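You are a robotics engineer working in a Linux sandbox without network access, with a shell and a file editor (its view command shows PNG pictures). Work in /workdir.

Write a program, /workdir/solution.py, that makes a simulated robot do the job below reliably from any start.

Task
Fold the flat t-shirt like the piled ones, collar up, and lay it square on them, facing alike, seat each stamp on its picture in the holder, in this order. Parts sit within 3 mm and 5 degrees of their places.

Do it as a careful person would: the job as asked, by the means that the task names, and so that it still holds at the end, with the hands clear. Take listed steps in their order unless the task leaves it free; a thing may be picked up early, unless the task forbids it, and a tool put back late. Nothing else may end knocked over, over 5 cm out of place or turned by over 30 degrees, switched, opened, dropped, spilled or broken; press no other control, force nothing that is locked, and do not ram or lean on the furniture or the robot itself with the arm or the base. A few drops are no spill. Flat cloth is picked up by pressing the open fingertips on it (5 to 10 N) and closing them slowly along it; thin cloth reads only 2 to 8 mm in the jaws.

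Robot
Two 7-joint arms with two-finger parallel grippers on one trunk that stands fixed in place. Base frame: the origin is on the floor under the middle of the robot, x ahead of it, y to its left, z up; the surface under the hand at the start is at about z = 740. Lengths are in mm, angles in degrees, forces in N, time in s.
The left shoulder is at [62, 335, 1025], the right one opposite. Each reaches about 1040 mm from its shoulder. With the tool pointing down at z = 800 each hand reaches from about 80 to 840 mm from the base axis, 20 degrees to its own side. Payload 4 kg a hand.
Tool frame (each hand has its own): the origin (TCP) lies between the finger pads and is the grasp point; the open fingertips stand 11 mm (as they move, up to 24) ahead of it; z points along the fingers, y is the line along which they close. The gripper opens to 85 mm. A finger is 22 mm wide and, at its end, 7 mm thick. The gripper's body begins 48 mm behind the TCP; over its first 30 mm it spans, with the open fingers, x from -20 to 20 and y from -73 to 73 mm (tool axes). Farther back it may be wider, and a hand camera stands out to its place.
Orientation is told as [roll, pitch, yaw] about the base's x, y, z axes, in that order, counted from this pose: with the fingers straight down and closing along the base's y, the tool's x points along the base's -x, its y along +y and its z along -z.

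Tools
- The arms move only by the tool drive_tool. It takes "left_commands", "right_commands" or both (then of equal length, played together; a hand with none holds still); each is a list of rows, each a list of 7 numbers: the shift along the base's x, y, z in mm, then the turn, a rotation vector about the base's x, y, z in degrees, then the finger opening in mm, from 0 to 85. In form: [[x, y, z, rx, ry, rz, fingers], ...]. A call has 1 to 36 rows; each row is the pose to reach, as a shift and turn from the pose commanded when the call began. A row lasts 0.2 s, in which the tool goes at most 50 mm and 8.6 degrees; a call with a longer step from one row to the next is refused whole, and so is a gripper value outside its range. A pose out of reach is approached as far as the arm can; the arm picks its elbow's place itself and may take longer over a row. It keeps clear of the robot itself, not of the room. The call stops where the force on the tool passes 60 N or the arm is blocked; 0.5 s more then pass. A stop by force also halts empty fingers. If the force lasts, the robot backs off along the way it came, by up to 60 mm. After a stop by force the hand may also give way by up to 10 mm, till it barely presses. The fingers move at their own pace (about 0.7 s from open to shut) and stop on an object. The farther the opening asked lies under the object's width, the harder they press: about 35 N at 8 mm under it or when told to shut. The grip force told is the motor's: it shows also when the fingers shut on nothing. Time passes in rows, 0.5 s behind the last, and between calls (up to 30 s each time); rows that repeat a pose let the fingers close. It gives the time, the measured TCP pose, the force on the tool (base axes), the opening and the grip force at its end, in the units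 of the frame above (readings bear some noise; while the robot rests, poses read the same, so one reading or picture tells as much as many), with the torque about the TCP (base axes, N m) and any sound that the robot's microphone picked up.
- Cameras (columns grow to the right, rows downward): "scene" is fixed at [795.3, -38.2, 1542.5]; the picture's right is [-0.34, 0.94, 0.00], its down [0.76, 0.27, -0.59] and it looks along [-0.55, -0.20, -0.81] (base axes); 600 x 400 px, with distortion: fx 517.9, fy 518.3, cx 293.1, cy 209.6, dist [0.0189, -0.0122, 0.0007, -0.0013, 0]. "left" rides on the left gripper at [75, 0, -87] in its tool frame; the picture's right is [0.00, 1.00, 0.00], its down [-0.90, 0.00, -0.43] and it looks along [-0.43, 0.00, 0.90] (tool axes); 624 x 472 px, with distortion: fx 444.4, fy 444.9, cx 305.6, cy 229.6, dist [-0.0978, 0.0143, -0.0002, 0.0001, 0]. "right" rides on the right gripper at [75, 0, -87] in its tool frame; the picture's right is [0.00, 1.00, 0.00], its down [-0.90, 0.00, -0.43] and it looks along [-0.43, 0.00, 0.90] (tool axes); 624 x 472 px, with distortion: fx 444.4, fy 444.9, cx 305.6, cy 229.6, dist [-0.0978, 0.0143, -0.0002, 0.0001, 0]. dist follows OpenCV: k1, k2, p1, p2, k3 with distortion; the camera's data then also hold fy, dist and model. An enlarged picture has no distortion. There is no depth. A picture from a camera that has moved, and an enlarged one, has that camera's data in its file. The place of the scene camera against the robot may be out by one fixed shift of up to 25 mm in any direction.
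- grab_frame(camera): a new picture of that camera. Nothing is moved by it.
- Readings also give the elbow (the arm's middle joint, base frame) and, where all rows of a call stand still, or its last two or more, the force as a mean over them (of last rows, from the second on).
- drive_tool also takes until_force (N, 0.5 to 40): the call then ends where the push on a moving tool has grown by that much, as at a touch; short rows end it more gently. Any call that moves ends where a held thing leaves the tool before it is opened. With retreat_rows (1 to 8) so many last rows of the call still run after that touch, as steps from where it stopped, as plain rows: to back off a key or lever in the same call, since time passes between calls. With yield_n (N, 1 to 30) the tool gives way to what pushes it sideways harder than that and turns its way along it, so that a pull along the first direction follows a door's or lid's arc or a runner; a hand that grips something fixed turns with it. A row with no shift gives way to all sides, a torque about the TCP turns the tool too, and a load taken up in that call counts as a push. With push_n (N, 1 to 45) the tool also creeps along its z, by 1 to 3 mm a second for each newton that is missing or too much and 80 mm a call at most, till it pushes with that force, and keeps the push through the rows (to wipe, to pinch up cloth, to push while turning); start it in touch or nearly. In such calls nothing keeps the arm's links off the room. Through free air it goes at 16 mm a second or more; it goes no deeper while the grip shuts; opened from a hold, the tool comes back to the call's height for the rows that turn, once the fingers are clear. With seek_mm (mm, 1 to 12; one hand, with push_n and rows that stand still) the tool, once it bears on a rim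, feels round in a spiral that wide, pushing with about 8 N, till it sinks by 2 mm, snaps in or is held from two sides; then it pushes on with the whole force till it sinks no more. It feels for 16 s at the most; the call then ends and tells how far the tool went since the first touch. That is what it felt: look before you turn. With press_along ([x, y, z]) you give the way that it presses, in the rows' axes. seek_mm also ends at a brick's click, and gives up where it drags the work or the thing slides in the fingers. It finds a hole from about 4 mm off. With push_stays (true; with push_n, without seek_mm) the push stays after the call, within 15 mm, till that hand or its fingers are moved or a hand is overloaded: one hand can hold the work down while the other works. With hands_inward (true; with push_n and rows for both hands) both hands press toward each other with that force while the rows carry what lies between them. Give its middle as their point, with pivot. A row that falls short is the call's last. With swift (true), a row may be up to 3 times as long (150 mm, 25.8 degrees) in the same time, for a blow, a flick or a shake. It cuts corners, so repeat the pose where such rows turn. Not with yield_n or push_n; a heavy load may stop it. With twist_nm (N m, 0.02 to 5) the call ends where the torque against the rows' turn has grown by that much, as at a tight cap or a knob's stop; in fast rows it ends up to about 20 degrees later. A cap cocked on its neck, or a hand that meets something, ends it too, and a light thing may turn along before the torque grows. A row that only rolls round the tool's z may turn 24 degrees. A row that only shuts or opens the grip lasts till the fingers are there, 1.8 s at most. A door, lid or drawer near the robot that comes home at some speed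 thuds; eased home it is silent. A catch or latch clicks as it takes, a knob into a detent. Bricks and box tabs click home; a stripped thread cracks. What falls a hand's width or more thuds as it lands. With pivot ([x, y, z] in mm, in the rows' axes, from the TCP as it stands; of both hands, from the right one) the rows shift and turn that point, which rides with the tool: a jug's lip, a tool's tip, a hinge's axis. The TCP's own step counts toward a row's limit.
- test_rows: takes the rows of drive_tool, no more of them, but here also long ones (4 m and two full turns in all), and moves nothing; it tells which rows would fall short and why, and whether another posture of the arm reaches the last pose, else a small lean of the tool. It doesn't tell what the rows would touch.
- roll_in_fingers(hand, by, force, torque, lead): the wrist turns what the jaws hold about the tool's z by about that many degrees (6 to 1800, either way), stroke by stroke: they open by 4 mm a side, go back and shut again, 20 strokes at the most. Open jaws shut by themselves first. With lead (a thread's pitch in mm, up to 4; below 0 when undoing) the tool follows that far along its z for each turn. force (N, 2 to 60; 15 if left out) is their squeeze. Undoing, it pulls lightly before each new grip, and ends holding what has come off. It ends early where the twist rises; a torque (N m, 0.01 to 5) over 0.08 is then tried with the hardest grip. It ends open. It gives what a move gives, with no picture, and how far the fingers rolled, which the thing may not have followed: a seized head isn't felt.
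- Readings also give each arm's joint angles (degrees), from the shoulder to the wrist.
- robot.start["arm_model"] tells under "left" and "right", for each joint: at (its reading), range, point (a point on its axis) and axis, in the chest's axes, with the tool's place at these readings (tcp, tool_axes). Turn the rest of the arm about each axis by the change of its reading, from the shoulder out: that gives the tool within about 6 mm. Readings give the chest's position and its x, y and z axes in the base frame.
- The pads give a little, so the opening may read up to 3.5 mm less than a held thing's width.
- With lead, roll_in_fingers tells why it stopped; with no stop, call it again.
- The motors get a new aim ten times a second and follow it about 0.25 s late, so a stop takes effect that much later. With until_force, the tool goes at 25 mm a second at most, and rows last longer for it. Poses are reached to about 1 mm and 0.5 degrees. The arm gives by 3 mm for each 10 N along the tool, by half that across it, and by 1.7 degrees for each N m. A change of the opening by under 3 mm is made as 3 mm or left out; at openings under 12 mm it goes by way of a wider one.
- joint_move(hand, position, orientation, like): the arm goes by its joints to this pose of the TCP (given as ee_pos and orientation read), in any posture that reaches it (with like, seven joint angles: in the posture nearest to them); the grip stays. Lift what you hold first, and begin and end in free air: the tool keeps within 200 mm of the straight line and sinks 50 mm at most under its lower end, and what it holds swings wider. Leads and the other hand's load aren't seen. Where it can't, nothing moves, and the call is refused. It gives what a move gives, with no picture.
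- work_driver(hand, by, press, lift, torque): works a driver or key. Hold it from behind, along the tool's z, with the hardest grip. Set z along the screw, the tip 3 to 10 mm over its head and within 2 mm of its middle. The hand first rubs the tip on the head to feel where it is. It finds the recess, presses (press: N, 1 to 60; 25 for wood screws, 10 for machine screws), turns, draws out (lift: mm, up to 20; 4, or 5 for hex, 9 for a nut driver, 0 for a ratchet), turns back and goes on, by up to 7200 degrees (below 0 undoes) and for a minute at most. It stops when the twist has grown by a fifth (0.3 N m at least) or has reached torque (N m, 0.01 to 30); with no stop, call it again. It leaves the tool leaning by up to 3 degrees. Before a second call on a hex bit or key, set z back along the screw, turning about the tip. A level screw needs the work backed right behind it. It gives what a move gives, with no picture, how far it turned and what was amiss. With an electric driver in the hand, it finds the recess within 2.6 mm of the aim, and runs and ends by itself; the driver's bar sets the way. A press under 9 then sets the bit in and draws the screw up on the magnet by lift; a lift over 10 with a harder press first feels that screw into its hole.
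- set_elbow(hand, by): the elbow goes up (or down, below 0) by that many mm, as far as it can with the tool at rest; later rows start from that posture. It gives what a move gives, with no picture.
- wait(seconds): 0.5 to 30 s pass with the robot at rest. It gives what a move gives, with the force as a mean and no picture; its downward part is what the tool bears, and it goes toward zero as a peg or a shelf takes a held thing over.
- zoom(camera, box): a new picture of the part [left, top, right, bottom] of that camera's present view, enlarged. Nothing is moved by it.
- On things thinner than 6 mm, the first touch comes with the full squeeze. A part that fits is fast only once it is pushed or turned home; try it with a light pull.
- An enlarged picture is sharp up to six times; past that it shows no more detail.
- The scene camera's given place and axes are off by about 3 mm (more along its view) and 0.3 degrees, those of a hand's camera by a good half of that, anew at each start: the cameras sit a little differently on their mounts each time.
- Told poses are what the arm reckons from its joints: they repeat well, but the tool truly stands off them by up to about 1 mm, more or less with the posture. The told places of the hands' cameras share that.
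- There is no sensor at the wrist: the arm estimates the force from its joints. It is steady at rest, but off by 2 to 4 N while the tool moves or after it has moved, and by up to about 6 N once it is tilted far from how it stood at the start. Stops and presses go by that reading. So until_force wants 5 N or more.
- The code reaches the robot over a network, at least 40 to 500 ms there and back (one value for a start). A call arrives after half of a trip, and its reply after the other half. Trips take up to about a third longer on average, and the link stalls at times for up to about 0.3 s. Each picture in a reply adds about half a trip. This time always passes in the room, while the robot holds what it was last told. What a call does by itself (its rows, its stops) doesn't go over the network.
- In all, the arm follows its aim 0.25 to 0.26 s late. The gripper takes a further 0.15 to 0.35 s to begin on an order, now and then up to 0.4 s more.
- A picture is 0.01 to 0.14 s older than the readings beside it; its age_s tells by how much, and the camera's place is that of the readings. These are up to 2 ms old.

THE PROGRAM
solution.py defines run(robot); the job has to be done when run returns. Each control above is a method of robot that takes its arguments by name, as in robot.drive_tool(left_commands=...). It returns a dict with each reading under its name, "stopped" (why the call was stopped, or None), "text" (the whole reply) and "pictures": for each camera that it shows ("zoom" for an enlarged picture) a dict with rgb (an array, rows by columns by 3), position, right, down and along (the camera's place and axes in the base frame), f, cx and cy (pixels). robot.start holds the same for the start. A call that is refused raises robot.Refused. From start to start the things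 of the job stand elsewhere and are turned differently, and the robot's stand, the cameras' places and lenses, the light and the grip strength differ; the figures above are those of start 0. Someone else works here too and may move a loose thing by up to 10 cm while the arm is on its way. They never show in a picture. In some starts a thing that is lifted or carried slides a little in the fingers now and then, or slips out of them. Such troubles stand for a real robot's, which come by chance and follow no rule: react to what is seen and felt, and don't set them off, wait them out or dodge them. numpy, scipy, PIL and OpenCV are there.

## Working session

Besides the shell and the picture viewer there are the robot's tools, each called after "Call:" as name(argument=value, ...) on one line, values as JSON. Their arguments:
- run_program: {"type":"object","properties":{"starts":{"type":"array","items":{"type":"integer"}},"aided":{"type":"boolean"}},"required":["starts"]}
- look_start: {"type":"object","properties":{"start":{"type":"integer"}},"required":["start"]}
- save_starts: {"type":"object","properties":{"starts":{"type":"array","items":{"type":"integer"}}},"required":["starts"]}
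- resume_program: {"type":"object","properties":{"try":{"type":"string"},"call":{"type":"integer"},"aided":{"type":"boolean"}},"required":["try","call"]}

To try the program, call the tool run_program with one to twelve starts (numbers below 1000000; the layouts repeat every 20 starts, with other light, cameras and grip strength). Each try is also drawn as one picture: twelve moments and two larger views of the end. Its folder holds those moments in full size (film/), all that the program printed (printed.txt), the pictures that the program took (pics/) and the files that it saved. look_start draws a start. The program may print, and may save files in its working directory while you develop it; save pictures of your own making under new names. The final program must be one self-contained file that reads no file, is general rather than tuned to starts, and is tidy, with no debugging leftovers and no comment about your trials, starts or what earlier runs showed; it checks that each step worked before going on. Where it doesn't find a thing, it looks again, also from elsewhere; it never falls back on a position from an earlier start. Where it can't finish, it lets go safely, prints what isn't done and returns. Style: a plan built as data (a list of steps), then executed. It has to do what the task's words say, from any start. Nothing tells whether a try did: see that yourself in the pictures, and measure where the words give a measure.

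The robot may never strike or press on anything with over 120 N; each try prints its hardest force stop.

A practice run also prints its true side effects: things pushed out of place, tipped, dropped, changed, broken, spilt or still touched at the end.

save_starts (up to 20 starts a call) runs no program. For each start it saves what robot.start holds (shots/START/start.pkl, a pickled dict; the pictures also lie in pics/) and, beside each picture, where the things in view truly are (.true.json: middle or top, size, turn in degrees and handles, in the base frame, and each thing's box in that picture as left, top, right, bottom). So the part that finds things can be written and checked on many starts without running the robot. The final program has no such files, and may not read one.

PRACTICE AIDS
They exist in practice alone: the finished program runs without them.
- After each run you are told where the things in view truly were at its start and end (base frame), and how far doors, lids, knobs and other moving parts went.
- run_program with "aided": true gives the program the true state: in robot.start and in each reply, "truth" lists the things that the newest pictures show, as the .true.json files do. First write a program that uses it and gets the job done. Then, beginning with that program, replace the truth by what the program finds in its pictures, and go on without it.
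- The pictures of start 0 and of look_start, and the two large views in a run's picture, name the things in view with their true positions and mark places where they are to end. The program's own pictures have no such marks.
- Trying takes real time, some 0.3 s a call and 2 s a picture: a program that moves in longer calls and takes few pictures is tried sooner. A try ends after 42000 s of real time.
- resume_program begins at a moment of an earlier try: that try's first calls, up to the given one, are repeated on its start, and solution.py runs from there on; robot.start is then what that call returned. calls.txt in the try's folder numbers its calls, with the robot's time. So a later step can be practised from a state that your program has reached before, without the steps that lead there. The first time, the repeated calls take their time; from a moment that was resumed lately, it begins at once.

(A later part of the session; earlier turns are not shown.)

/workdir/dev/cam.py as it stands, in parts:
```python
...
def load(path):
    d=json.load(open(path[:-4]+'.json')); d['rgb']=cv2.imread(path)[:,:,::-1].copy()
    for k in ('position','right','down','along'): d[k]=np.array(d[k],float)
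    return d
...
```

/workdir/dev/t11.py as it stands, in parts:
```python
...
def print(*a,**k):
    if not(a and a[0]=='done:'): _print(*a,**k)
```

```bash
cd /workdir && cat src/a_base.py; grep -n "SPREAD *=" -r dev/src_029/b_cloth.py
```

```text
"""Fold a t-shirt onto its pile, then seat three stamps in their holder.

Lengths are in mm and angles in degrees, in the robot's base frame.
"""
import contextlib
import math
from collections import namedtuple

import cv2
import numpy as np
from scipy import ndimage, optimize
from scipy.spatial.transform import Rotation

HANDS = ("left", "right")
TABLE = 740.0        # height of the table top
FINGERTIP = 24.0     # the shut fingertips stand this far ahead of the TCP
CAMERA_MOUNT = np.array([75.0, 0.0, -87.0])
CAMERA_TILT = 25.0   # with this lean of the tool its camera looks straight down
DOWN = np.diag([-1.0, 1.0, -1.0])
PARK = {"left": np.array([480.0, 200.0, 1080.0]), "right": np.array([450.0, -260.0, 1060.0])}
POSTURE = {"left": [12, 18, -8, 85, 0, 78, -20], "right": [48, 18, 46, 91, -10, 78, 0]}


class Trouble(Exception):
    """A step cannot be finished."""


# ---------------------------------------------------------------- geometry

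Pose = namedtuple("Pose", "place axes opening")


def heading(angle):
    return np.array([math.cos(math.radians(angle)), math.sin(math.radians(angle))])


def bearing(vector):
    return math.degrees(math.atan2(vector[1], vector[0]))


def wrapped(angle, period=360.0):
    return (angle + period / 2) % period - period / 2


def leaning(lean):
    """The rotation that swings downward fingers toward the level vector `lean`, by its length."""
    return Rotation.from_rotvec([lean[1], -lean[0], 0.0], degrees=True).as_matrix()


def tool_axes(yaw, lean=(0.0, 0.0)):
    return leaning(lean) @ Rotation.from_euler("z", yaw, degrees=True).as_matrix() @ DOWN


def attitude(axes):
    """Yaw and lean of tool axes."""
    level = axes[:2, 2]
    lean = level / max(np.linalg.norm(level), 1e-9) * math.degrees(math.acos(np.clip(-axes[2, 2], -1, 1)))
    return np.array([bearing(-(leaning(lean).T @ axes)[:2, 0]), *lean])


def tips_at(point, axes, opening):
    """The pose that has the lowest corner of the fingertips at the height of `point`."""
    corner = np.array([0.0, 0.0, 11.0 * abs(axes[2, 0])])
    return Pose(np.asarray(point, float) + corner - FINGERTIP * axes[:, 2], axes, opening)


def camera_on(spot, eye, height):
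    """The pose that has a hand's camera at `height` over the spot `eye`, looking at `spot`, picture top ahead."""
    aim = np.degrees(np.arctan2(np.subtract(spot, eye), height))
    axes = tool_axes(180, [CAMERA_TILT + aim[0], aim[1]])
    return Pose(np.array([*eye, TABLE + height]) - axes @ CAMERA_MOUNT, axes, 85.0)


class Frame:
    """Level axes: `along` points at the angle, `across` to the left of it."""

    def __init__(self, origin, angle):
        self.origin, self.angle = np.array(origin, float), angle
        self.along, self.across = heading(angle), heading(angle + 90)

    def spot(self, along, across):
        return self.origin + np.multiply.outer(along, self.along) + np.multiply.outer(across, self.across)

    def point(self, along, across, height):
        return np.array([*self.spot(along, across), TABLE + height])

    def local(self, spots):
        return (np.asarray(spots)[..., :2] - self.origin) @ np.array([self.along, self.across]).T


# ---------------------------------------------------------------- the arms

class Arms:
    """Moves the hands through poses and keeps the latest readings."""

    def __init__(self, robot):
        self.robot, self.readings = robot, robot.start
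        self.asked = {hand: 85.0 for hand in HANDS}

    def pose(self, hand):
        turn = Rotation.from_euler("xyz", self.readings[hand + "_orientation"], degrees=True)
        return Pose(np.array(self.readings[hand + "_ee_pos"], float), turn.as_matrix() @ DOWN, self.asked[hand])

    def tips(self, hand):
        pose = self.pose(hand)
        return pose.place + FINGERTIP * pose.axes[:, 2]

    def opening(self, hand):
        return self.readings[hand + "_opening"]

    def picture(self, camera):
        reply = self.robot.grab_frame(camera=camera)
        self.readings = {**self.readings, **reply}
        return reply["pictures"][camera]

    def zoom(self, picture, camera, points):
        """An enlarged picture of the part of `picture` that holds the points."""
        pixels = project(picture, points).reshape(-1, 2)
        corners = np.clip([pixels.min(0), pixels.max(0)], 0, picture["rgb"].shape[1::-1])
        return self.robot.zoom(camera=camera, box=corners.round().astype(int).ravel().tolist())["pictures"]["zoom"]

    def drive(self, rows, **options):
        """Plays one call of poses for each hand in `rows`; tells why it stopped, or None."""
        commands = {}
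        for hand, poses in rows.items():
            start = self.pose(hand)
            commands[hand + "_commands"] = [
                [*(pose.place - start.place).tolist(),
                 *Rotation.from_matrix(pose.axes @ start.axes.T).as_rotvec(degrees=True).tolist(),
                 float(pose.opening)] for pose in poses]
            self.asked[hand] = poses[-1].opening
        self.readings = self.robot.drive_tool(**commands, **options)
        return self.readings["stopped"]

    def rows_through(self, ways, pace):
        hands = [hand for hand in HANDS if any(hand in way for way in ways)]
        last = {hand: self.pose(hand) for hand in hands}
        rows = {hand: [] for hand in hands}
        for way in ways:
            goal = {**last, **way}
            shifts = {hand: goal[hand].place - last[hand].place for hand in hands}
            turns = {hand: wrapped(attitude(goal[hand].axes) - attitude(last[hand].axes)) for hand in hands}
            count = max(1, *(math.ceil(np.linalg.norm(shift) / pace) for shift in shifts.values()),
                        *(math.ceil(np.linalg.norm(turn) / 7.0) for turn in turns.values()))
            for hand in hands:
                for share in np.arange(1, count + 1) / count:
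                    yaw, *lean = attitude(last[hand].axes) + share * turns[hand]
                    rows[hand].append(Pose(last[hand].place + share * shifts[hand], tool_axes(yaw, lean),
                                           goal[hand].opening))
            last = goal
        return rows

    def move(self, *ways, pace=40.0, **options):
        """Goes through the ways, each a dict from hand to pose, at `pace` mm a row; tells why it stopped, or None."""
        rows = self.rows_through(ways, pace)
        count = len(next(iter(rows.values())))
        for first in range(0, count, 36):
            part = {hand: poses[first:first + 36] for hand, poses in rows.items()}
            stopped = self.drive(part, **options)
            if stopped:
                return stopped
            if any(self.miss(hand, poses[-1]) > 12 for hand, poses in part.items()):
                return "a hand fell short of its aim"
        return None

    def miss(self, hand, pose):
        return np.linalg.norm(self.pose(hand).place - pose.place)

    def go(self, *ways, pace=40.0):
        """A move that has to arrive."""
        stopped = self.move(*ways, pace=pace)
        if stopped:
            raise Trouble("a move ended early: " + stopped)

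    def shifted(self, hand, shift, opening=None):
        pose = self.pose(hand)
        return Pose(pose.place + shift, pose.axes, pose.opening if opening is None else opening)

    def set_fingers(self, hands, openings, **options):
        """Takes the fingers through the openings while the hands stand still."""
        return self.drive({hand: [self.shifted(hand, 0.0, opening) for opening in openings] for hand in hands},
                          **options)

    def unwind(self, hand):
        """Takes an arm to its usual posture, with the camera outward and the elbow to the room."""
        self.readings = self.robot.joint_move(hand=hand, position=PARK[hand].tolist(), orientation=[0, 0, 180],
                                              like=POSTURE[hand])

    def take_posture(self):
        """Brings the hands away from the wall, then unwinds the arms."""
        self.go({hand: Pose(PARK[hand], self.pose(hand).axes, 85.0) for hand in HANDS})
        for hand in HANDS:
            self.unwind(hand)

    def rise(self):
        """Raises hands that are low straight up, clear of all that lies on the table."""
        rises = {hand: TABLE + 180 - self.tips(hand)[2] for hand in HANDS}
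        if max(rises.values()) > 0:
            self.move({hand: self.shifted(hand, [0, 0, rise]) for hand, rise in rises.items() if rise > 0}, pace=25)

    def let_go(self):
        """Lowers shut hands till what they hold is borne, opens them and raises them."""
        shut = [hand for hand in HANDS if self.asked[hand] < 40]
        if shut:
            drop = min(self.tips(hand)[2] for hand in shut) - TABLE - 8
            if drop > 0:
                self.move({hand: self.shifted(hand, [0, 0, -drop]) for hand in shut}, pace=5, until_force=6)
            self.set_fingers(shut, [max(self.opening(hand) for hand in shut) + 15])
        self.rise()

    def park(self):
        self.rise()
        self.go({hand: Pose(PARK[hand], tool_axes(250), 85.0) for hand in HANDS})


# ---------------------------------------------------------------- pictures

def project(picture, points):
    """Columns and rows at which points show in a picture; far outside it for points out of view."""
    offset = np.asarray(points, float) - picture["position"]
    depth = np.maximum(offset @ picture["along"], 1e-6)
    x, y = offset @ picture["right"] / depth, offset @ picture["down"] / depth
    k1, k2, p1, p2, k3 = picture.get("dist", np.zeros(5))
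    r2 = x * x + y * y
    gain = 1 + r2 * (k1 + r2 * (k2 + r2 * k3))
    column = picture["f"] * (x * gain + 2 * p1 * x * y + p2 * (r2 + 2 * x * x)) + picture["cx"]
    row = picture.get("fy", picture["f"]) * (y * gain + p1 * (r2 + 2 * y * y) + 2 * p2 * x * y) + picture["cy"]
    return np.where((r2 < 1.5)[..., None], np.stack([column, row], -1), -1e4)


def back_project(picture, pixels, height):
    """The spots, at a height over the table, that pixels show."""
    lens = np.array([[picture["f"], 0, picture["cx"]], [0, picture.get("fy", picture["f"]), picture["cy"]], [0, 0, 1]])
    flat = cv2.undistortPoints(np.array(pixels, float).reshape(-1, 1, 2), lens,
                               np.array(picture.get("dist", np.zeros(5)), float)).reshape(-1, 2)
    rays = flat[:, :1] * picture["right"] + flat[:, 1:] * picture["down"] + picture["along"]
    return (picture["position"] + rays * (TABLE + height - picture["position"][2]) / rays[:, 2:])[:, :2]


def sample(picture, layer, points):
    """Values of a picture-sized layer at an array of points; zero out of view."""
    return ndimage.map_coordinates(layer, np.moveaxis(project(picture, points), -1, 0)[::-1], order=1)


Colours = namedtuple("Colours", "yellow warm lit hidden")


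def colours(picture, blur=1.0):
    """How much yellower and warmer than the table each pixel is, and which ones the open black fingers hide."""
    red, green, blue = (cv2.GaussianBlur(picture["rgb"].astype(np.float32), (0, 0), blur) + 4).transpose(2, 0, 1)
    yellow, warm = (2 * green - red - blue) / green, (red - blue) / green
    bright = np.maximum(np.maximum(red, green), blue)
    lit = bright > 0.3 * np.percentile(bright, 90)
    table = lit & (yellow < 0.22) & (np.abs(warm - 0.1) < 0.4)
    if table.sum() > 500:
        yellow, warm = yellow - np.median(yellow[table]), warm - np.median(warm[table])
    rows, columns = np.indices(lit.shape) / np.reshape(lit.shape, (2, 1, 1))
    fingers = (rows > 0.58) & (np.abs(columns - 0.5) > 0.22)
    labels, _ = ndimage.label(ndimage.binary_opening(fingers & ~lit & (np.abs(warm) < 0.35), iterations=3))
    hidden = np.isin(labels, labels[-1][labels[-1] > 0])
    return Colours(yellow, warm, lit, hidden)


Blob = namedtuple("Blob", "rim area middle whole")


def blobs(picture, mask, hidden, height, least_area):
    """The patches of a mask as seen at a height over the table, largest first."""
    unseen = ndimage.binary_dilation(np.pad(hidden[1:-1, 1:-1], 1, constant_values=True), iterations=4)
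    found = []
    for contour in cv2.findContours(mask.astype(np.uint8), cv2.RETR_EXTERNAL, cv2.CHAIN_APPROX_NONE)[0]:
        if len(contour) < 30:
            continue
        rim = back_project(picture, contour, height)
        moments = cv2.moments(rim.astype(np.float32))
        if moments["m00"] > least_area:
            middle = np.array([moments["m10"], moments["m01"]]) / moments["m00"]
            found.append(Blob(rim, moments["m00"], middle, not unseen[contour[:, 0, 1], contour[:, 0, 0]].any()))
    return sorted(found, key=lambda blob: -blob.area)


def edge_angle(rim, reach=8):
    """The angle, within 45 degrees of the x axis, that most of a rim runs along or across."""
    chords = np.roll(rim, -reach, 0) - np.roll(rim, reach, 0)
    angles = np.degrees(np.arctan2(chords[:, 1], chords[:, 0]))
    trials = np.arange(-45, 45, 0.25)
    votes = np.exp(-(wrapped(angles[:, None] - trials, 90) / 5) ** 2).sum(0)
    return float(trials[votes.argmax()])

143:SPREAD = {1: (-7, -4), -1: (1, 7)}           # how far outside its pinches each side's fold lands, at hem and shoulder
```

```bash
cd /workdir && cat dev/hf.py; for r in 030 031 032; do python3 dev/hf.py $r; python3 dev/ev2.py $r 4 | cut -c5-; cp dev/m.jpg dev/m$r.jpg; done; ls runs/032_start0/pics runs/032_start0; cat runs/032_start0/dbg.txt | cut -c1-220
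```

```text
"""hand spacing and sideways forces during the middle pinch and carry"""
import sys,glob,re
for d in sorted(glob.glob(f'runs/{sys.argv[1]}_*'),key=lambda d:int(d.split('start')[1])):
    L=open(d+'/dbg.txt').read().split('\n'); v=[l for l in L if l.startswith('variant')][0].split()[-1]
    i=max([k for k,l in enumerate(L) if '#pinch_mi' in l] or [len(L)]); out=[]
    for l in L[i+1:]:
        m=re.search(r'#(pinch|fold_ont) .* l (\S+) (\S+) (\S+) F (\S+) (\S+) (\S+) op (\S+) .* r (\S+) (\S+) (\S+) F (\S+) (\S+) (\S+) op (\S+)',l)
        if m:
            g=[float(x) for x in m.groups()[1:]]
            out.append('%.0f:%+.0f/%+.0f'%(((g[0]-g[7])**2+(g[1]-g[8])**2)**.5,g[4],g[11]))
            if m.group(1)=='fold_ont' and g[6]<15: op=(g[6],g[13])
    print(d[-3:],v,' '.join(out),op if len(out)>4 else '')
200 K 86:-1/+0 86:-0/+1 83:-0/-0 86:+0/+1 82:-0/-0 84:+1/+0 84:+0/+0 84:+0/+0 83:-0/-0 84:-0/-0 (6.5, 7.5)
203 K 129:+1/-1 
207 K 85:-0/+2 87:+0/+0 84:-2/+2 86:+1/+0 84:+0/+0 84:-0/-0 84:-2/+0 84:-2/+1 84:-0/+2 86:-1/+1 (7.3, 7.3)
211 K 86:+1/+2 85:+0/+1 83:+2/+2 84:+2/+2 81:+5/+0 82:+5/-0 82:+6/-2 82:+5/-2 82:+9/-4 83:+6/-4 (7.6, 7.6)
220 L 90:-2/-0 90:-0/-1 86:-2/-1 78:-0/-0 75:-2/+0 80:-1/+0 86:-2/+1 86:-1/+0 85:-1/-0 85:-2/+0 (7.6, 8.1)
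223 L 106:-1/-0 
227 L 89:+0/-1 91:-1/-1 87:-2/+2 80:-1/-2 78:-2/-0 81:-2/-2 87:-2/+1 87:-3/+1 88:-2/+0 88:-1/-2 (8.0, 8.0)
231 L 90:+1/-1 90:+1/+0 87:+1/+0 80:+1/+2 75:+2/+1 83:-0/+2 87:+0/+2 87:+1/+1 87:+0/-0 87:+0/+0 (7.1, 7.7)
240 M 74:+4/-2 73:+8/-7 72:+8/-8 71:+9/-9 73:+8/-7 71:+8/-8 71:+10/-7 72:+9/-6 72:+10/-7 71:+10/-9 (7.2, 7.2)
243 M 84:+1/-0 
247 M 73:+4/-5 75:+8/-8 73:+7/-9 73:+8/-7 74:+7/-3 74:+6/-8 73:+8/-8 72:+8/-8 74:+6/-8 72:+5/-6 (7.3, 7.3)
251 M 74:+5/-6 74:+9/-9 73:+10/-9 72:+10/-10 73:+10/-10 72:+9/-11 73:+6/-10 72:+7/-10 73:+7/-8 71:+6/-6 (7.3, 7.3)
start200 pile 223x181 laid u -8..229 v -103..100 size 236x203 w [163. 179. 196. 200.] ang -0.7
start203 pile 226x183 laid u 10..225 v -86..88 size 214x174 w [166. 171. 173. 171.] ang 0.1
start207 pile 227x184 laid u -0..234 v -118..89 size 234x207 w [174. 184. 195. 204.] ang -4.7
start211 pile 227x186 laid u -8..240 v -116..92 size 248x208 w [180. 191. 198. 206.] ang -3.6
start220 pile 225x183 laid u 3..233 v -101..92 size 230x193 w [170. 177. 186. 188.] ang -2.0
start223 pile 226x185 laid u 10..225 v -86..89 size 216x175 w [167. 172. 173. 172.] ang -0.0
start227 pile 225x183 laid u -2..234 v -92..93 size 236x185 w [164. 174. 178. 182.] ang 0.7
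start231 pile 224x183 laid u -2..233 v -97..97 size 235x194 w [169. 179. 188. 190.] ang -0.3
start240 pile 224x183 laid u 6..236 v -100..97 size 231x197 w [169. 178. 189. 196.] ang -0.3
start243 pile 227x185 laid u 11..225 v -85..89 size 215x174 w [167. 172. 173. 172.] ang -0.1
start247 pile 226x185 laid u -1..233 v -103..93 size 234x196 w [168. 177. 188. 192.] ang -1.5
start251 pile 226x185 laid u 6..242 v -106..98 size 236x204 w [183. 188. 194. 200.] ang -0.0
rt4 O 96:+1/-0 95:+1/-0 91:-0/+1 75:+1/+1 70:-1/+0 80:+1/-0 91:-1/+0 91:-0/+0 92:-0/+0 90:+1/+2 (6.8, 6.8)
rt6 O 95:+2/+0 95:+2/-0 93:+2/-1 75:+2/-2 72:+1/-2 81:+2/-1 92:-1/+1 93:-0/-0 92:+2/+0 93:+3/-1 (6.8, 7.6)
t10 P 90:+2/+0 90:+0/-0 85:+1/+1 77:-0/-1 74:+2/+2 80:+1/-1 85:+0/+2 85:+2/+0 85:+2/+2 85:+1/-0 (6.8, 7.2)
t12 N 88:+2/-0 89:+2/-1 85:+1/-0 74:+0/-0 73:+2/-0 77:+1/-2 85:-0/-1 85:+1/-1 85:+1/-2 84:+1/-2 (7.3, 7.3)
t24 P 90:-0/-1 90:+0/-2 85:-1/-0 78:-0/-2 76:-1/-1 79:-0/-1 85:-0/-0 85:-0/-0 85:-1/-0 84:-1/-1 (7.7, 7.0)
t32 O 96:+1/+1 96:+2/+1 92:+2/+2 73:+2/-1 71:+2/-0 83:+2/+0 92:+0/+2 92:+4/+1 92:+1/+0 94:+2/+1 (7.2, 6.4)
t52 P 91:-1/+1 90:-1/+2 86:-1/-0 79:-0/+1 76:-2/+1 82:+2/+1 86:-1/-0 86:-1/-0 87:+0/+0 87:-1/-0 (7.3, 7.3)
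203 N 87:-0/+0 89:+1/-1 86:-1/+1 76:+1/-1 73:+0/-1 78:-0/-0 85:+0/-1 85:-0/-1 85:+1/-0 84:-1/-2 (7.2, 7.2)
204 N 87:-2/-1 89:-2/-1 84:-1/+1 73:-1/+0 73:-2/+1 76:-1/+0 84:-3/+0 85:-2/-0 83:-1/-0 84:-2/+0 (8.1, 7.6)
206 N 87:-1/+0 88:-1/-0 84:-0/+1 74:+0/-0 71:-0/+1 78:-1/+0 83:-1/+0 83:-1/+0 83:-1/-1 84:-1/+1 (7.2, 6.7)
223 O 95:-1/-1 96:-1/-0 91:-3/+0 74:-1/-0 71:-1/-1 82:-3/-1 90:-2/+0 90:-1/-0 91:-2/-1 91:-3/+0 (7.2, 6.8)
243 P 89:+0/-0 91:+0/-1 86:+0/-2 79:+0/-2 75:+0/-0 81:+2/-3 87:+1/-1 87:+2/-2 87:+2/-0 87:+2/-2 (7.2, 7.5)
start4 pile 223x182 laid u -4..235 v -85..96 size 239x181 w [161. 168. 170. 180.] ang 2.3
start6 pile 227x185 laid u 1..237 v -104..99 size 236x203 w [173. 185. 193. 201.] ang 0.2
start10 pile 224x184 laid u 1..236 v -84..95 size 235x179 w [164. 170. 173. 175.] ang 2.4
start12 pile 226x185 laid u -5..233 v -115..95 size 238x210 w [179. 196. 198. 209.] ang -0.8
start24 pile 225x183 laid u 0..232 v -108..93 size 232x201 w [169. 183. 193. 200.] ang -1.6
start32 pile 226x185 laid u -3..228 v -112..90 size 231x202 w [180. 193. 196. 200.] ang -2.7
start52 pile 227x185 laid u 2..239 v -102..97 size 237x199 w [171. 178. 185. 196.] ang -1.0
start203 pile 226x183 laid u -9..222 v -111..101 size 232x212 w [180. 185. 200. 209.] ang -0.0
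start204 pile 226x183 laid u -7..229 v -107..88 size 236x195 w [168. 181. 188. 193.] ang -2.4
start206 pile 224x183 laid u -1..235 v -97..104 size 236x200 w [161. 170. 188. 197.] ang 2.2
start223 pile 226x185 laid u 0..230 v -97..94 size 230x191 w [173. 176. 184. 184.] ang 0.6
start243 pile 226x185 laid u -4..233 v -106..91 size 237x198 w [172. 180. 186. 197.] ang -1.5
rt0 R 93:-0/-2 91:-1/-2 87:-2/-1 79:-2/+0 76:-2/+1 82:-1/-1 87:-2/-1 87:-1/-1 87:-2/-2 87:-2/-1 (7.9, 6.7)
rt7 R 92:+2/-2 91:+0/-0 88:-0/+0 80:+0/-1 79:+0/+1 82:+0/+0 89:+0/-1 89:+0/-1 88:+1/+0 89:+0/+0 (7.3, 7.6)
t10 R 92:+1/-0 92:-0/+0 88:+2/+2 80:+0/-0 78:+1/+2 84:+1/-2 89:+2/-1 89:+2/-2 88:+0/-1 89:+0/-1 (8.0, 7.2)
t11 R 92:-1/+0 91:-0/+1 89:-0/+2 81:-1/+1 78:-1/+2 83:+0/-0 89:+0/+0 88:+0/+0 89:+0/+1 89:+0/+0 (7.0, 7.7)
t12 Q 90:+1/-2 93:+1/-1 89:-1/-1 76:-0/-1 74:+1/-1 82:+1/-0 89:+1/-1 89:+2/-1 89:+0/-2 91:+2/-2 (6.8, 7.6)
t17 R 93:-0/-2 93:+0/-2 89:+0/-1 82:+1/+0 79:+1/-0 83:+2/-1 90:+1/+0 90:+2/-1 91:+1/-2 89:-0/-1 (7.6, 7.6)
t32 R 93:+0/+1 93:+1/+1 88:+1/+1 81:+1/+0 78:+3/-0 84:+2/+0 88:+1/+0 88:+1/+0 89:+2/+1 88:+1/+0 (6.8, 7.5)
200 Q 91:-0/-0 92:+1/+0 89:-1/+0 75:+0/-1 71:+0/-2 81:+1/-0 87:+1/-0 87:+2/-0 89:+2/-1 88:+1/-0 (6.8, 8.2)
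203 Q 93:-0/-2 92:+1/+1 87:-1/-0 75:-0/-0 71:-2/-1 79:+0/+0 88:-0/-0 88:-0/-0 87:-1/-1 87:+0/-1 (7.2, 7.9)
206 Q 93:-1/+0 92:-1/-0 87:-1/+0 74:-2/+1 71:+1/+1 80:-2/+2 87:-3/+2 88:-1/+0 89:-1/+1 86:-1/-0 (7.7, 7.7)
207 Q 92:-0/+1 91:-0/+2 88:-1/+1 73:-0/-1 72:+1/+1 81:+1/+0 86:-2/+2 87:-4/+4 88:-1/+2 87:-2/+1 (7.3, 7.7)
211 Q 92:+3/+0 92:+2/+0 89:+1/-0 75:+3/+2 72:+3/+3 80:+2/+3 87:+3/+1 87:+2/+2 89:+3/+2 88:+2/+1 (7.6, 7.6)
start0 pile 227x185 laid u 2..238 v -104..89 size 236x194 w [172. 179. 187. 193.] ang -3.4
start7 pile 226x184 laid u 6..236 v -113..103 size 230x216 w [180. 193. 210. 213.] ang 0.8
start10 pile 224x184 laid u -1..236 v -89..99 size 237x188 w [167. 174. 174. 182.] ang 3.2
start11 pile 224x185 laid u -4..231 v -93..98 size 235x191 w [169. 179. 179. 188.] ang 1.5
start12 pile 226x185 laid u -7..232 v -101..106 size 239x207 w [168. 180. 195. 206.] ang 2.0
start17 pile 224x182 laid u 8..241 v -97..96 size 233x193 w [178. 182. 185. 192.] ang 1.0
start32 pile 226x185 laid u 1..238 v -94..91 size 236x185 w [176. 181. 180. 180.] ang 1.0
start200 pile 224x181 laid u 1..236 v -104..96 size 235x200 w [168. 176. 188. 197.] ang -1.7
start203 pile 226x184 laid u -5..226 v -104..88 size 232x192 w [170. 179. 187. 190.] ang -3.0
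start206 pile 223x182 laid u 1..233 v -88..98 size 232x186 w [160. 167. 174. 178.] ang 0.8
start207 pile 227x185 laid u -3..236 v -94..97 size 239x190 w [168. 179. 186. 190.] ang 1.3
start211 pile 227x186 laid u -6..232 v -103..93 size 239x196 w [168. 182. 191. 194.] ang -2.6
runs/032_start0:
calls.txt
dbg.txt
film
film.png
pics
printed.txt
solution.py

runs/032_start0/pics:
000_left.json
000_left.png
000_right.json
000_right.png
000_scene.json
000_scene.png
007_right.json
007_right.png
010_left.json
010_left.png
013_left.json
013_left.png
016_left.json
016_left.png
017_right.json
017_right.png
032_left.json
032_left.png
034_left.json
034_left.png
036_right.json
036_right.png
051_left.json
051_left.png
053_right.json
053_right.png
057_left.json
057_left.png
058_right.json
058_right.png
064_zoom.json
064_zoom.png
067_zoom.json
067_zoom.png
077_right.json
077_right.png
078_scene.json
078_scene.png
079_zoom.json
079_zoom.png
variant 0 R
  #take_pos t2 w2 l 481 199 1056 F 0 -2 -1 op 85.2 E 198 334 1422 j7 156 | r 449 -260 1036 F -1 -2 0 op 85.2 E 141 -243 1429 j7 -175 
  #find_clo t24 w16 r 446 -310 1048 F -2 -1 1 op 85.2 E 80 -320 1445 j7 -0 
pile: 229 x 186 mm at 358, -351, turned -3.7 degrees
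  #look_at_ t25 w18 r 412 -329 1050 F -0 -0 2 op 85.2 E 58 -342 1445 j7 -7 
  #find_clo t28 w20 l 499 100 1178 F -0 -2 1 op 85.2 E 120 301 1440 j7 -40 
  #find_clo t30 w22 l 412 135 1178 F -0 -2 3 op 85.2 E 42 347 1445 j7 -42 
shirt: 444 x 512 mm at 456, 137, turned 2.4 degrees
  #pinch t35 w26 l 625 238 780 F 0 -1 2 op 42.5 E 324 269 1347 j7 -28 | r 248 225 774 F -1 -1 0 op 42.0 E 128 -5 1283 j7 -59 
as seen left 0.012
as seen right 0.000
  #pinch t38 w37 l 624 236 748 F 0 -3 2 op 42.5 E 343 259 1329 j7 -29 | r 248 223 746 F -1 -1 0 op 42.0 E 131 3 1272 j7 -58 
  #pinch t46 w176 l 627 236 746 F -2 -2 7 op 4.8 E 345 258 1326 j7 -29 | r 249 226 743 F -0 -0 7 op 4.1 E 132 5 1269 j7 -59 
  #swing_un t49 w222 l 634 63 922 F -2 -0 2 op 4.3 E 266 201 1368 j7 -40 | r 254 48 916 F -1 -2 0 op 4.1 E 107 -176 1414 j7 -53 
  #swing_un t52 w257 l 630 206 779 F -1 -2 4 op 4.3 E 325 251 1342 j7 -31 | r 251 195 775 F -0 -2 1 op 4.1 E 130 -20 1301 j7 -58 
  #swing_un t53 w277 l 629 239 754 F -1 -2 2 op 4.3 E 341 262 1330 j7 -30 | r 249 226 751 F 1 0 0 op 4.1 E 133 2 1273 j7 -59 
  #swing_un t55 w300 l 629 239 754 F -0 -1 2 op 19.7 E 341 261 1330 j7 -30 | r 249 225 751 F 0 0 0 op 19.9 E 133 2 1273 j7 -59 
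  #swing_un t56 w310 l 629 243 785 F 0 0 1 op 19.7 E 324 279 1349 j7 -27 | r 249 231 780 F -1 -2 0 op 19.9 E 130 -6 1284 j7 -60 
  #swing_un t59 w312 l 629 243 944 F 0 -1 1 op 19.7 E 240 315 1405 j7 -22 | r 249 230 939 F -0 -2 1 op 19.9 E 120 -52 1334 j7 -62 
  #look_at_ t63 w315 r 411 -327 1051 F -1 -1 1 op 84.7 E 59 -341 1445 j7 -7 
  #find_clo t66 w316 l 413 136 1178 F -1 -2 0 op 84.7 E 39 345 1445 j7 -42 
shirt: 443 x 345 mm at 461, 125, turned 1.7 degrees
tucked -3 7
  #pinch t71 w320 l 640 91 780 F -1 -1 2 op 42.0 E 334 203 1318 j7 -56 | r 257 78 774 F -1 -2 0 op 42.0 E 137 -77 1352 j7 -48 
as seen left 0.014
as seen right 0.000
  #pinch t74 w332 l 640 91 749 F 0 -1 3 op 42.0 E 345 191 1301 j7 -58 | r 259 79 745 F -1 -1 1 op 42.0 E 146 -60 1336 j7 -48 
  #pinch t82 w464 l 643 91 746 F 0 -1 8 op 4.3 E 347 190 1299 j7 -57 | r 260 81 743 F -0 -1 7 op 6.0 E 149 -61 1335 j7 -47 
  #swing_un t85 w510 l 638 267 921 F -1 -2 1 op 2.9 E 259 343 1395 j7 -26 | r 253 252 917 F -0 -2 0 op 4.1 E 127 -27 1309 j7 -63 
  #swing_un t88 w550 l 645 121 779 F -0 1 1 op 2.9 E 337 220 1322 j7 -51 | r 259 109 776 F 1 -1 1 op 4.1 E 135 -64 1342 j7 -51 
  #swing_un t89 w570 l 645 89 754 F 0 0 2 op 2.9 E 343 189 1302 j7 -54 | r 260 78 751 F -1 -1 2 op 4.1 E 146 -66 1341 j7 -48 
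  #swing_un t90 w588 l 645 89 754 F 1 0 1 op 19.9 E 343 189 1302 j7 -54 | r 260 77 750 F -1 -2 2 op 19.9 E 146 -65 1340 j7 -48 
  #swing_un t92 w601 l 646 86 785 F 0 -1 0 op 19.9 E 333 199 1317 j7 -52 | r 260 74 780 F -1 -0 -0 op 19.9 E 138 -83 1356 j7 -48 
  #swing_un t94 w602 l 644 85 944 F -1 -1 2 op 19.9 E 281 244 1373 j7 -44 | r 260 73 940 F -1 1 -1 op 19.9 E 106 -166 1410 j7 -54 
  #look_at_ t98 w604 r 411 -328 1049 F -2 0 0 op 85.2 E 61 -339 1446 j7 -7 
  #find_clo t100 w605 l 418 123 1178 F -0 -2 2 op 85.2 E 51 341 1445 j7 -44 
shirt: 444 x 174 mm at 460, 151, turned 3.1 degrees
tucked 6 4
STRIP collar -9 94/-76 94/-76 91/-75
  #find_clo t102 w607 r 411 -328 1050 F -0 -1 0 op 85.2 E 58 -341 1445 j7 -7 
pile: 227 x 185 mm at 358, -350, turned -3.6 degrees
  #pinch_mi t106 w610 l 446 309 1019 F -1 -3 0 op 60.0 E 167 346 1431 j7 -61 | r 407 -59 1017 F -0 0 0 op 60.5 E 133 -145 1396 j7 -117 
  #pinch t109 w612 l 452 197 779 F -1 -0 -0 op 79.9 E 312 333 1361 j7 -44 | r 457 104 777 F 1 -2 -1 op 80.4 E 219 3 1227 j7 -125 
as seen left 0.001
as seen right 0.008
  #pinch t112 w625 l 452 197 750 F 0 -1 1 op 79.9 E 336 345 1342 j7 -37 | r 458 106 748 F -1 -2 0 op 80.4 E 224 10 1211 j7 -125 
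  #pinch t123 w844 l 455 192 748 F 1 -2 9 op 7.9 E 338 341 1340 j7 -37 | r 458 105 746 F -1 -1 8 op 7.2 E 222 10 1213 j7 -125 
  #fold_ont t126 w915 l 451 188 1011 F 1 -2 -0 op 7.9 E 85 337 1445 j7 -52 | r 456 109 1008 F 0 0 -2 op 7.2 E 115 -55 1339 j7 -133 
  #fold_ont t131 w1009 l 516 -323 1016 F -0 -2 0 op 7.9 E 203 101 1347 j7 -120 | r 511 -399 1011 F -1 1 0 op 7.2 E 81 -311 1445 j7 -98 
  #fold_ont t136 w1091 l 372 -313 866 F -1 -1 -0 op 7.9 E 241 93 1322 j7 -118 | r 369 -395 864 F -0 -1 0 op 7.2 E 170 -243 1422 j7 -72 
  #fold_ont t138 w1136 l 292 -305 808 F 1 -2 -1 op 7.9 E 288 89 1284 j7 -117 | r 286 -392 804 F -0 -1 1 op 6.7 E 256 -218 1380 j7 -65 
  #fold_ont t139 w1167 l 292 -305 809 F 0 -1 -1 op 25.7 E 288 89 1284 j7 -117 | r 286 -392 804 F -1 -1 -0 op 25.9 E 256 -218 1380 j7 -65 
  #fold_ont t140 w1180 l 285 -304 845 F -1 -2 -1 op 25.9 E 270 99 1307 j7 -120 | r 280 -391 842 F -2 -2 -0 op 25.9 E 216 -225 1401 j7 -69 
  #fold_ont t142 w1182 l 336 -308 976 F 1 -2 -2 op 25.9 E 227 123 1351 j7 -130 | r 330 -395 971 F -0 -1 0 op 25.9 E 105 -290 1441 j7 -84 
  #park t148 w1185 l 480 200 1056 F -0 -1 1 op 85.2 E 181 287 1425 j7 -84 | r 450 -260 1036 F -2 -1 -0 op 85.2 E 142 -282 1435 j7 67 
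  #find_clo t151 w1187 r 411 -328 1050 F -2 -1 1 op 85.2 E 59 -339 1446 j7 -6 
pile: 235 x 194 mm at 368, -355, turned -7.0 degrees
TRUTH top 819.0 corners (209, 16, 49) (199, -19, 53) (159, 41, 55) (141, -6, 50) (219, -17, 42)
```

```bash
cd /workdir && cmp solution.py dev/clean_034.txt && python3 - <<'E'
import cv2,glob,numpy as np
rows=[]
for pair in (('032_start12','032_start32'),('031_start206','031_start10'),('032_start7','032_start206')):
    r=[]
    for d in pair:
        z=sorted(glob.glob(f'runs/{d}/pics/*_zoom.png'))
        for f in z[:2]:
            im=cv2.imread(f); h,w=im.shape[:2]; im=im[int(h*.25):,int(w*.2):int(w*.8)]
            im=cv2.resize(im,(380,356)); cv2.putText(im,d,(2,14),0,.5,(0,0,255),1); r.append(im)
    rows.append(np.hstack(r))
cv2.imwrite('dev/h.jpg',np.vstack(rows),[1,90])
E
```

```text
(no output)
```

View /workdir/dev/h.jpg

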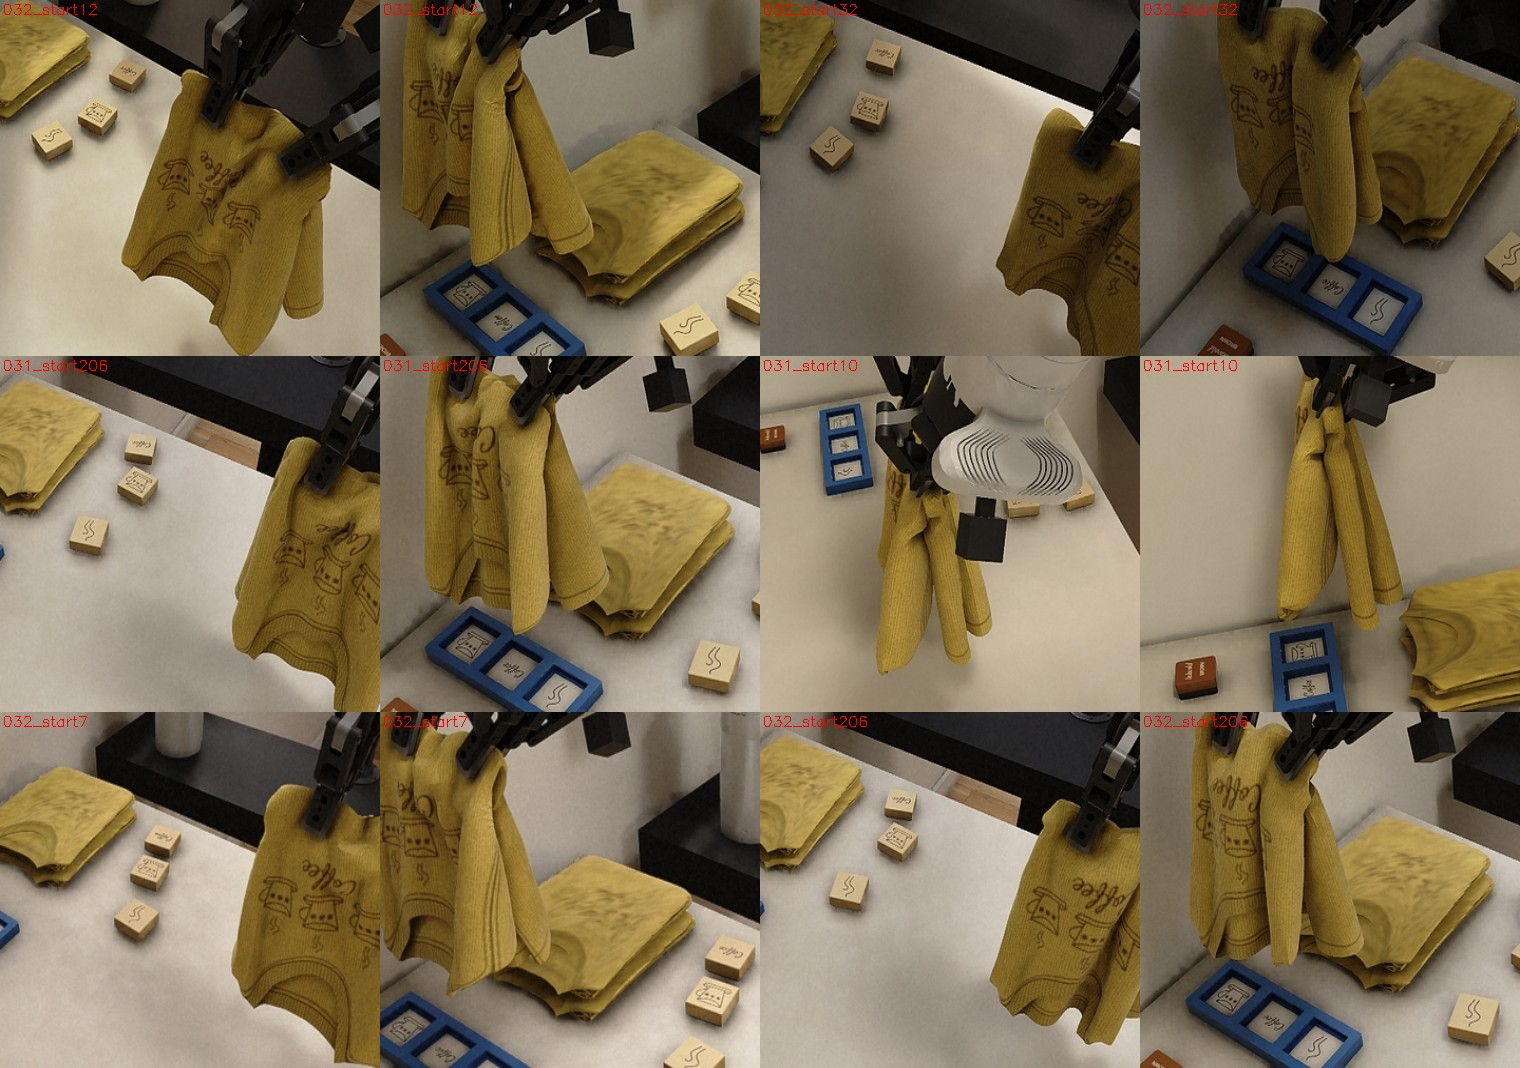

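```bash
cd /workdir && for r in 030_start200 031_start4 032_start0; do echo == $r; grep -n -A4 "^KINDS" runs/$r/solution.py | cut -c1-230; grep -n "^SPREAD\|^GATHER\|^HAND_SPACING\|^PINCH_\|^CARRY_" runs/$r/solution.py | cut -c1-110; done; python3 - <<'E'
import pickle,glob,json
for f in sorted(glob.glob('/workdir/shots/*/pics/000_scene.true.json'))[:1]:
    for t in json.load(open(f)): print({k:v for k,v in t.items()} if 'shirt' in t.get('name','') else t.get('name'))
E
```

```text
== 030_start200
1242:KINDS=dict(K=dict(yaw=90,lean=(25,25,12,12),HAND_SPACING=86.,GATHER=0.),
1243-           L=dict(yaw=90,lean=(24,32,12,12),HAND_SPACING=90.,GATHER=5.),
1244-           M=dict(yaw=90,lean=(27,29,11,11),HAND_SPACING=70.,GATHER=0.))
1245-VARIANTS={203:'K',211:'K',200:'K',207:'K',223:'L',231:'L',220:'L',227:'L',243:'M',251:'M',240:'M',247:'M'}
1246-
431:PINCH_LEAN = {"left": 24.0, "right": 2.0}    # of the hands side by side, so that they keep clear of each 
432:CARRY_LEAN = {"left": 36.0, "right": 2.0}
433:SPREAD = {1: (-7, -4), -1: (1, 7)}           # how far outside its pinches each side's fold lands, at hem 
434:HAND_SPACING = 120.0                         # of the two pinches on the strip's middle line
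435:GATHER = 14.0                                # each hand draws in by this much while the strip hangs
850:CARRY_GAP = 13.0       # a stamp that slips this high over things hardly falls, yet leaves the fingers and
== 031_start4
1242:KINDS=dict(N=dict(yaw=90,lean=(24,35,4,10),HAND_SPACING=88.,GATHER=6.),
1243-           O=dict(yaw=90,lean=(22,34,4,9),HAND_SPACING=96.,GATHER=10.),
1244-           P=dict(yaw=90,lean=(22,31,4,9),HAND_SPACING=90.,GATHER=5.))
1245-VARIANTS={203:'N',206:'N',12:'N',204:'N',223:'O',6:'O',32:'O',4:'O',243:'P',10:'P',52:'P',24:'P'}
1246-
431:PINCH_LEAN = {"left": 24.0, "right": 2.0}    # of the hands side by side, so that they keep clear of each 
432:CARRY_LEAN = {"left": 36.0, "right": 2.0}
433:SPREAD = {1: (-7, -4), -1: (1, 7)}           # how far outside its pinches each side's fold lands, at hem 
434:HAND_SPACING = 120.0                         # of the two pinches on the strip's middle line
435:GATHER = 14.0                                # each hand draws in by this much while the strip hangs
850:CARRY_GAP = 13.0       # a stamp that slips this high over things hardly falls, yet leaves the fingers and
== 032_start0
1244:KINDS=dict(Q=dict(yaw=90,lean=(21,33,4,9),HAND_SPACING=92.,GATHER=8.,PINCH_SHIFT=4.,SPREAD=_SP),
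1245-           R=dict(yaw=90,lean=(27,33,12,9),HAND_SPACING=92.,GATHER=5.,SPREAD=_SP))
1246-VARIANTS={203:'Q',206:'Q',12:'Q',200:'Q',207:'Q',211:'Q',10:'R',32:'R',0:'R',7:'R',11:'R',17:'R'}
1247-
1248-import os as _os
431:PINCH_LEAN = {"left": 24.0, "right": 2.0}    # of the hands side by side, so that they keep clear of each 
432:CARRY_LEAN = {"left": 36.0, "right": 2.0}
433:SPREAD = {1: (-7, -4), -1: (1, 7)}           # how far outside its pinches each side's fold lands, at hem 
434:HAND_SPACING = 120.0                         # of the two pinches on the strip's middle line
435:PINCH_SHIFT = 0.0
436:GATHER = 14.0                                # each hand draws in by this much while the strip hangs
851:CARRY_GAP = 13.0       # a stamp that slips this high over things hardly falls, yet leaves the fingers andTraceback (most recent call last):
  File "<stdin>", line 3, in <module>
AttributeError: 'str' object has no attribute 'get'
```

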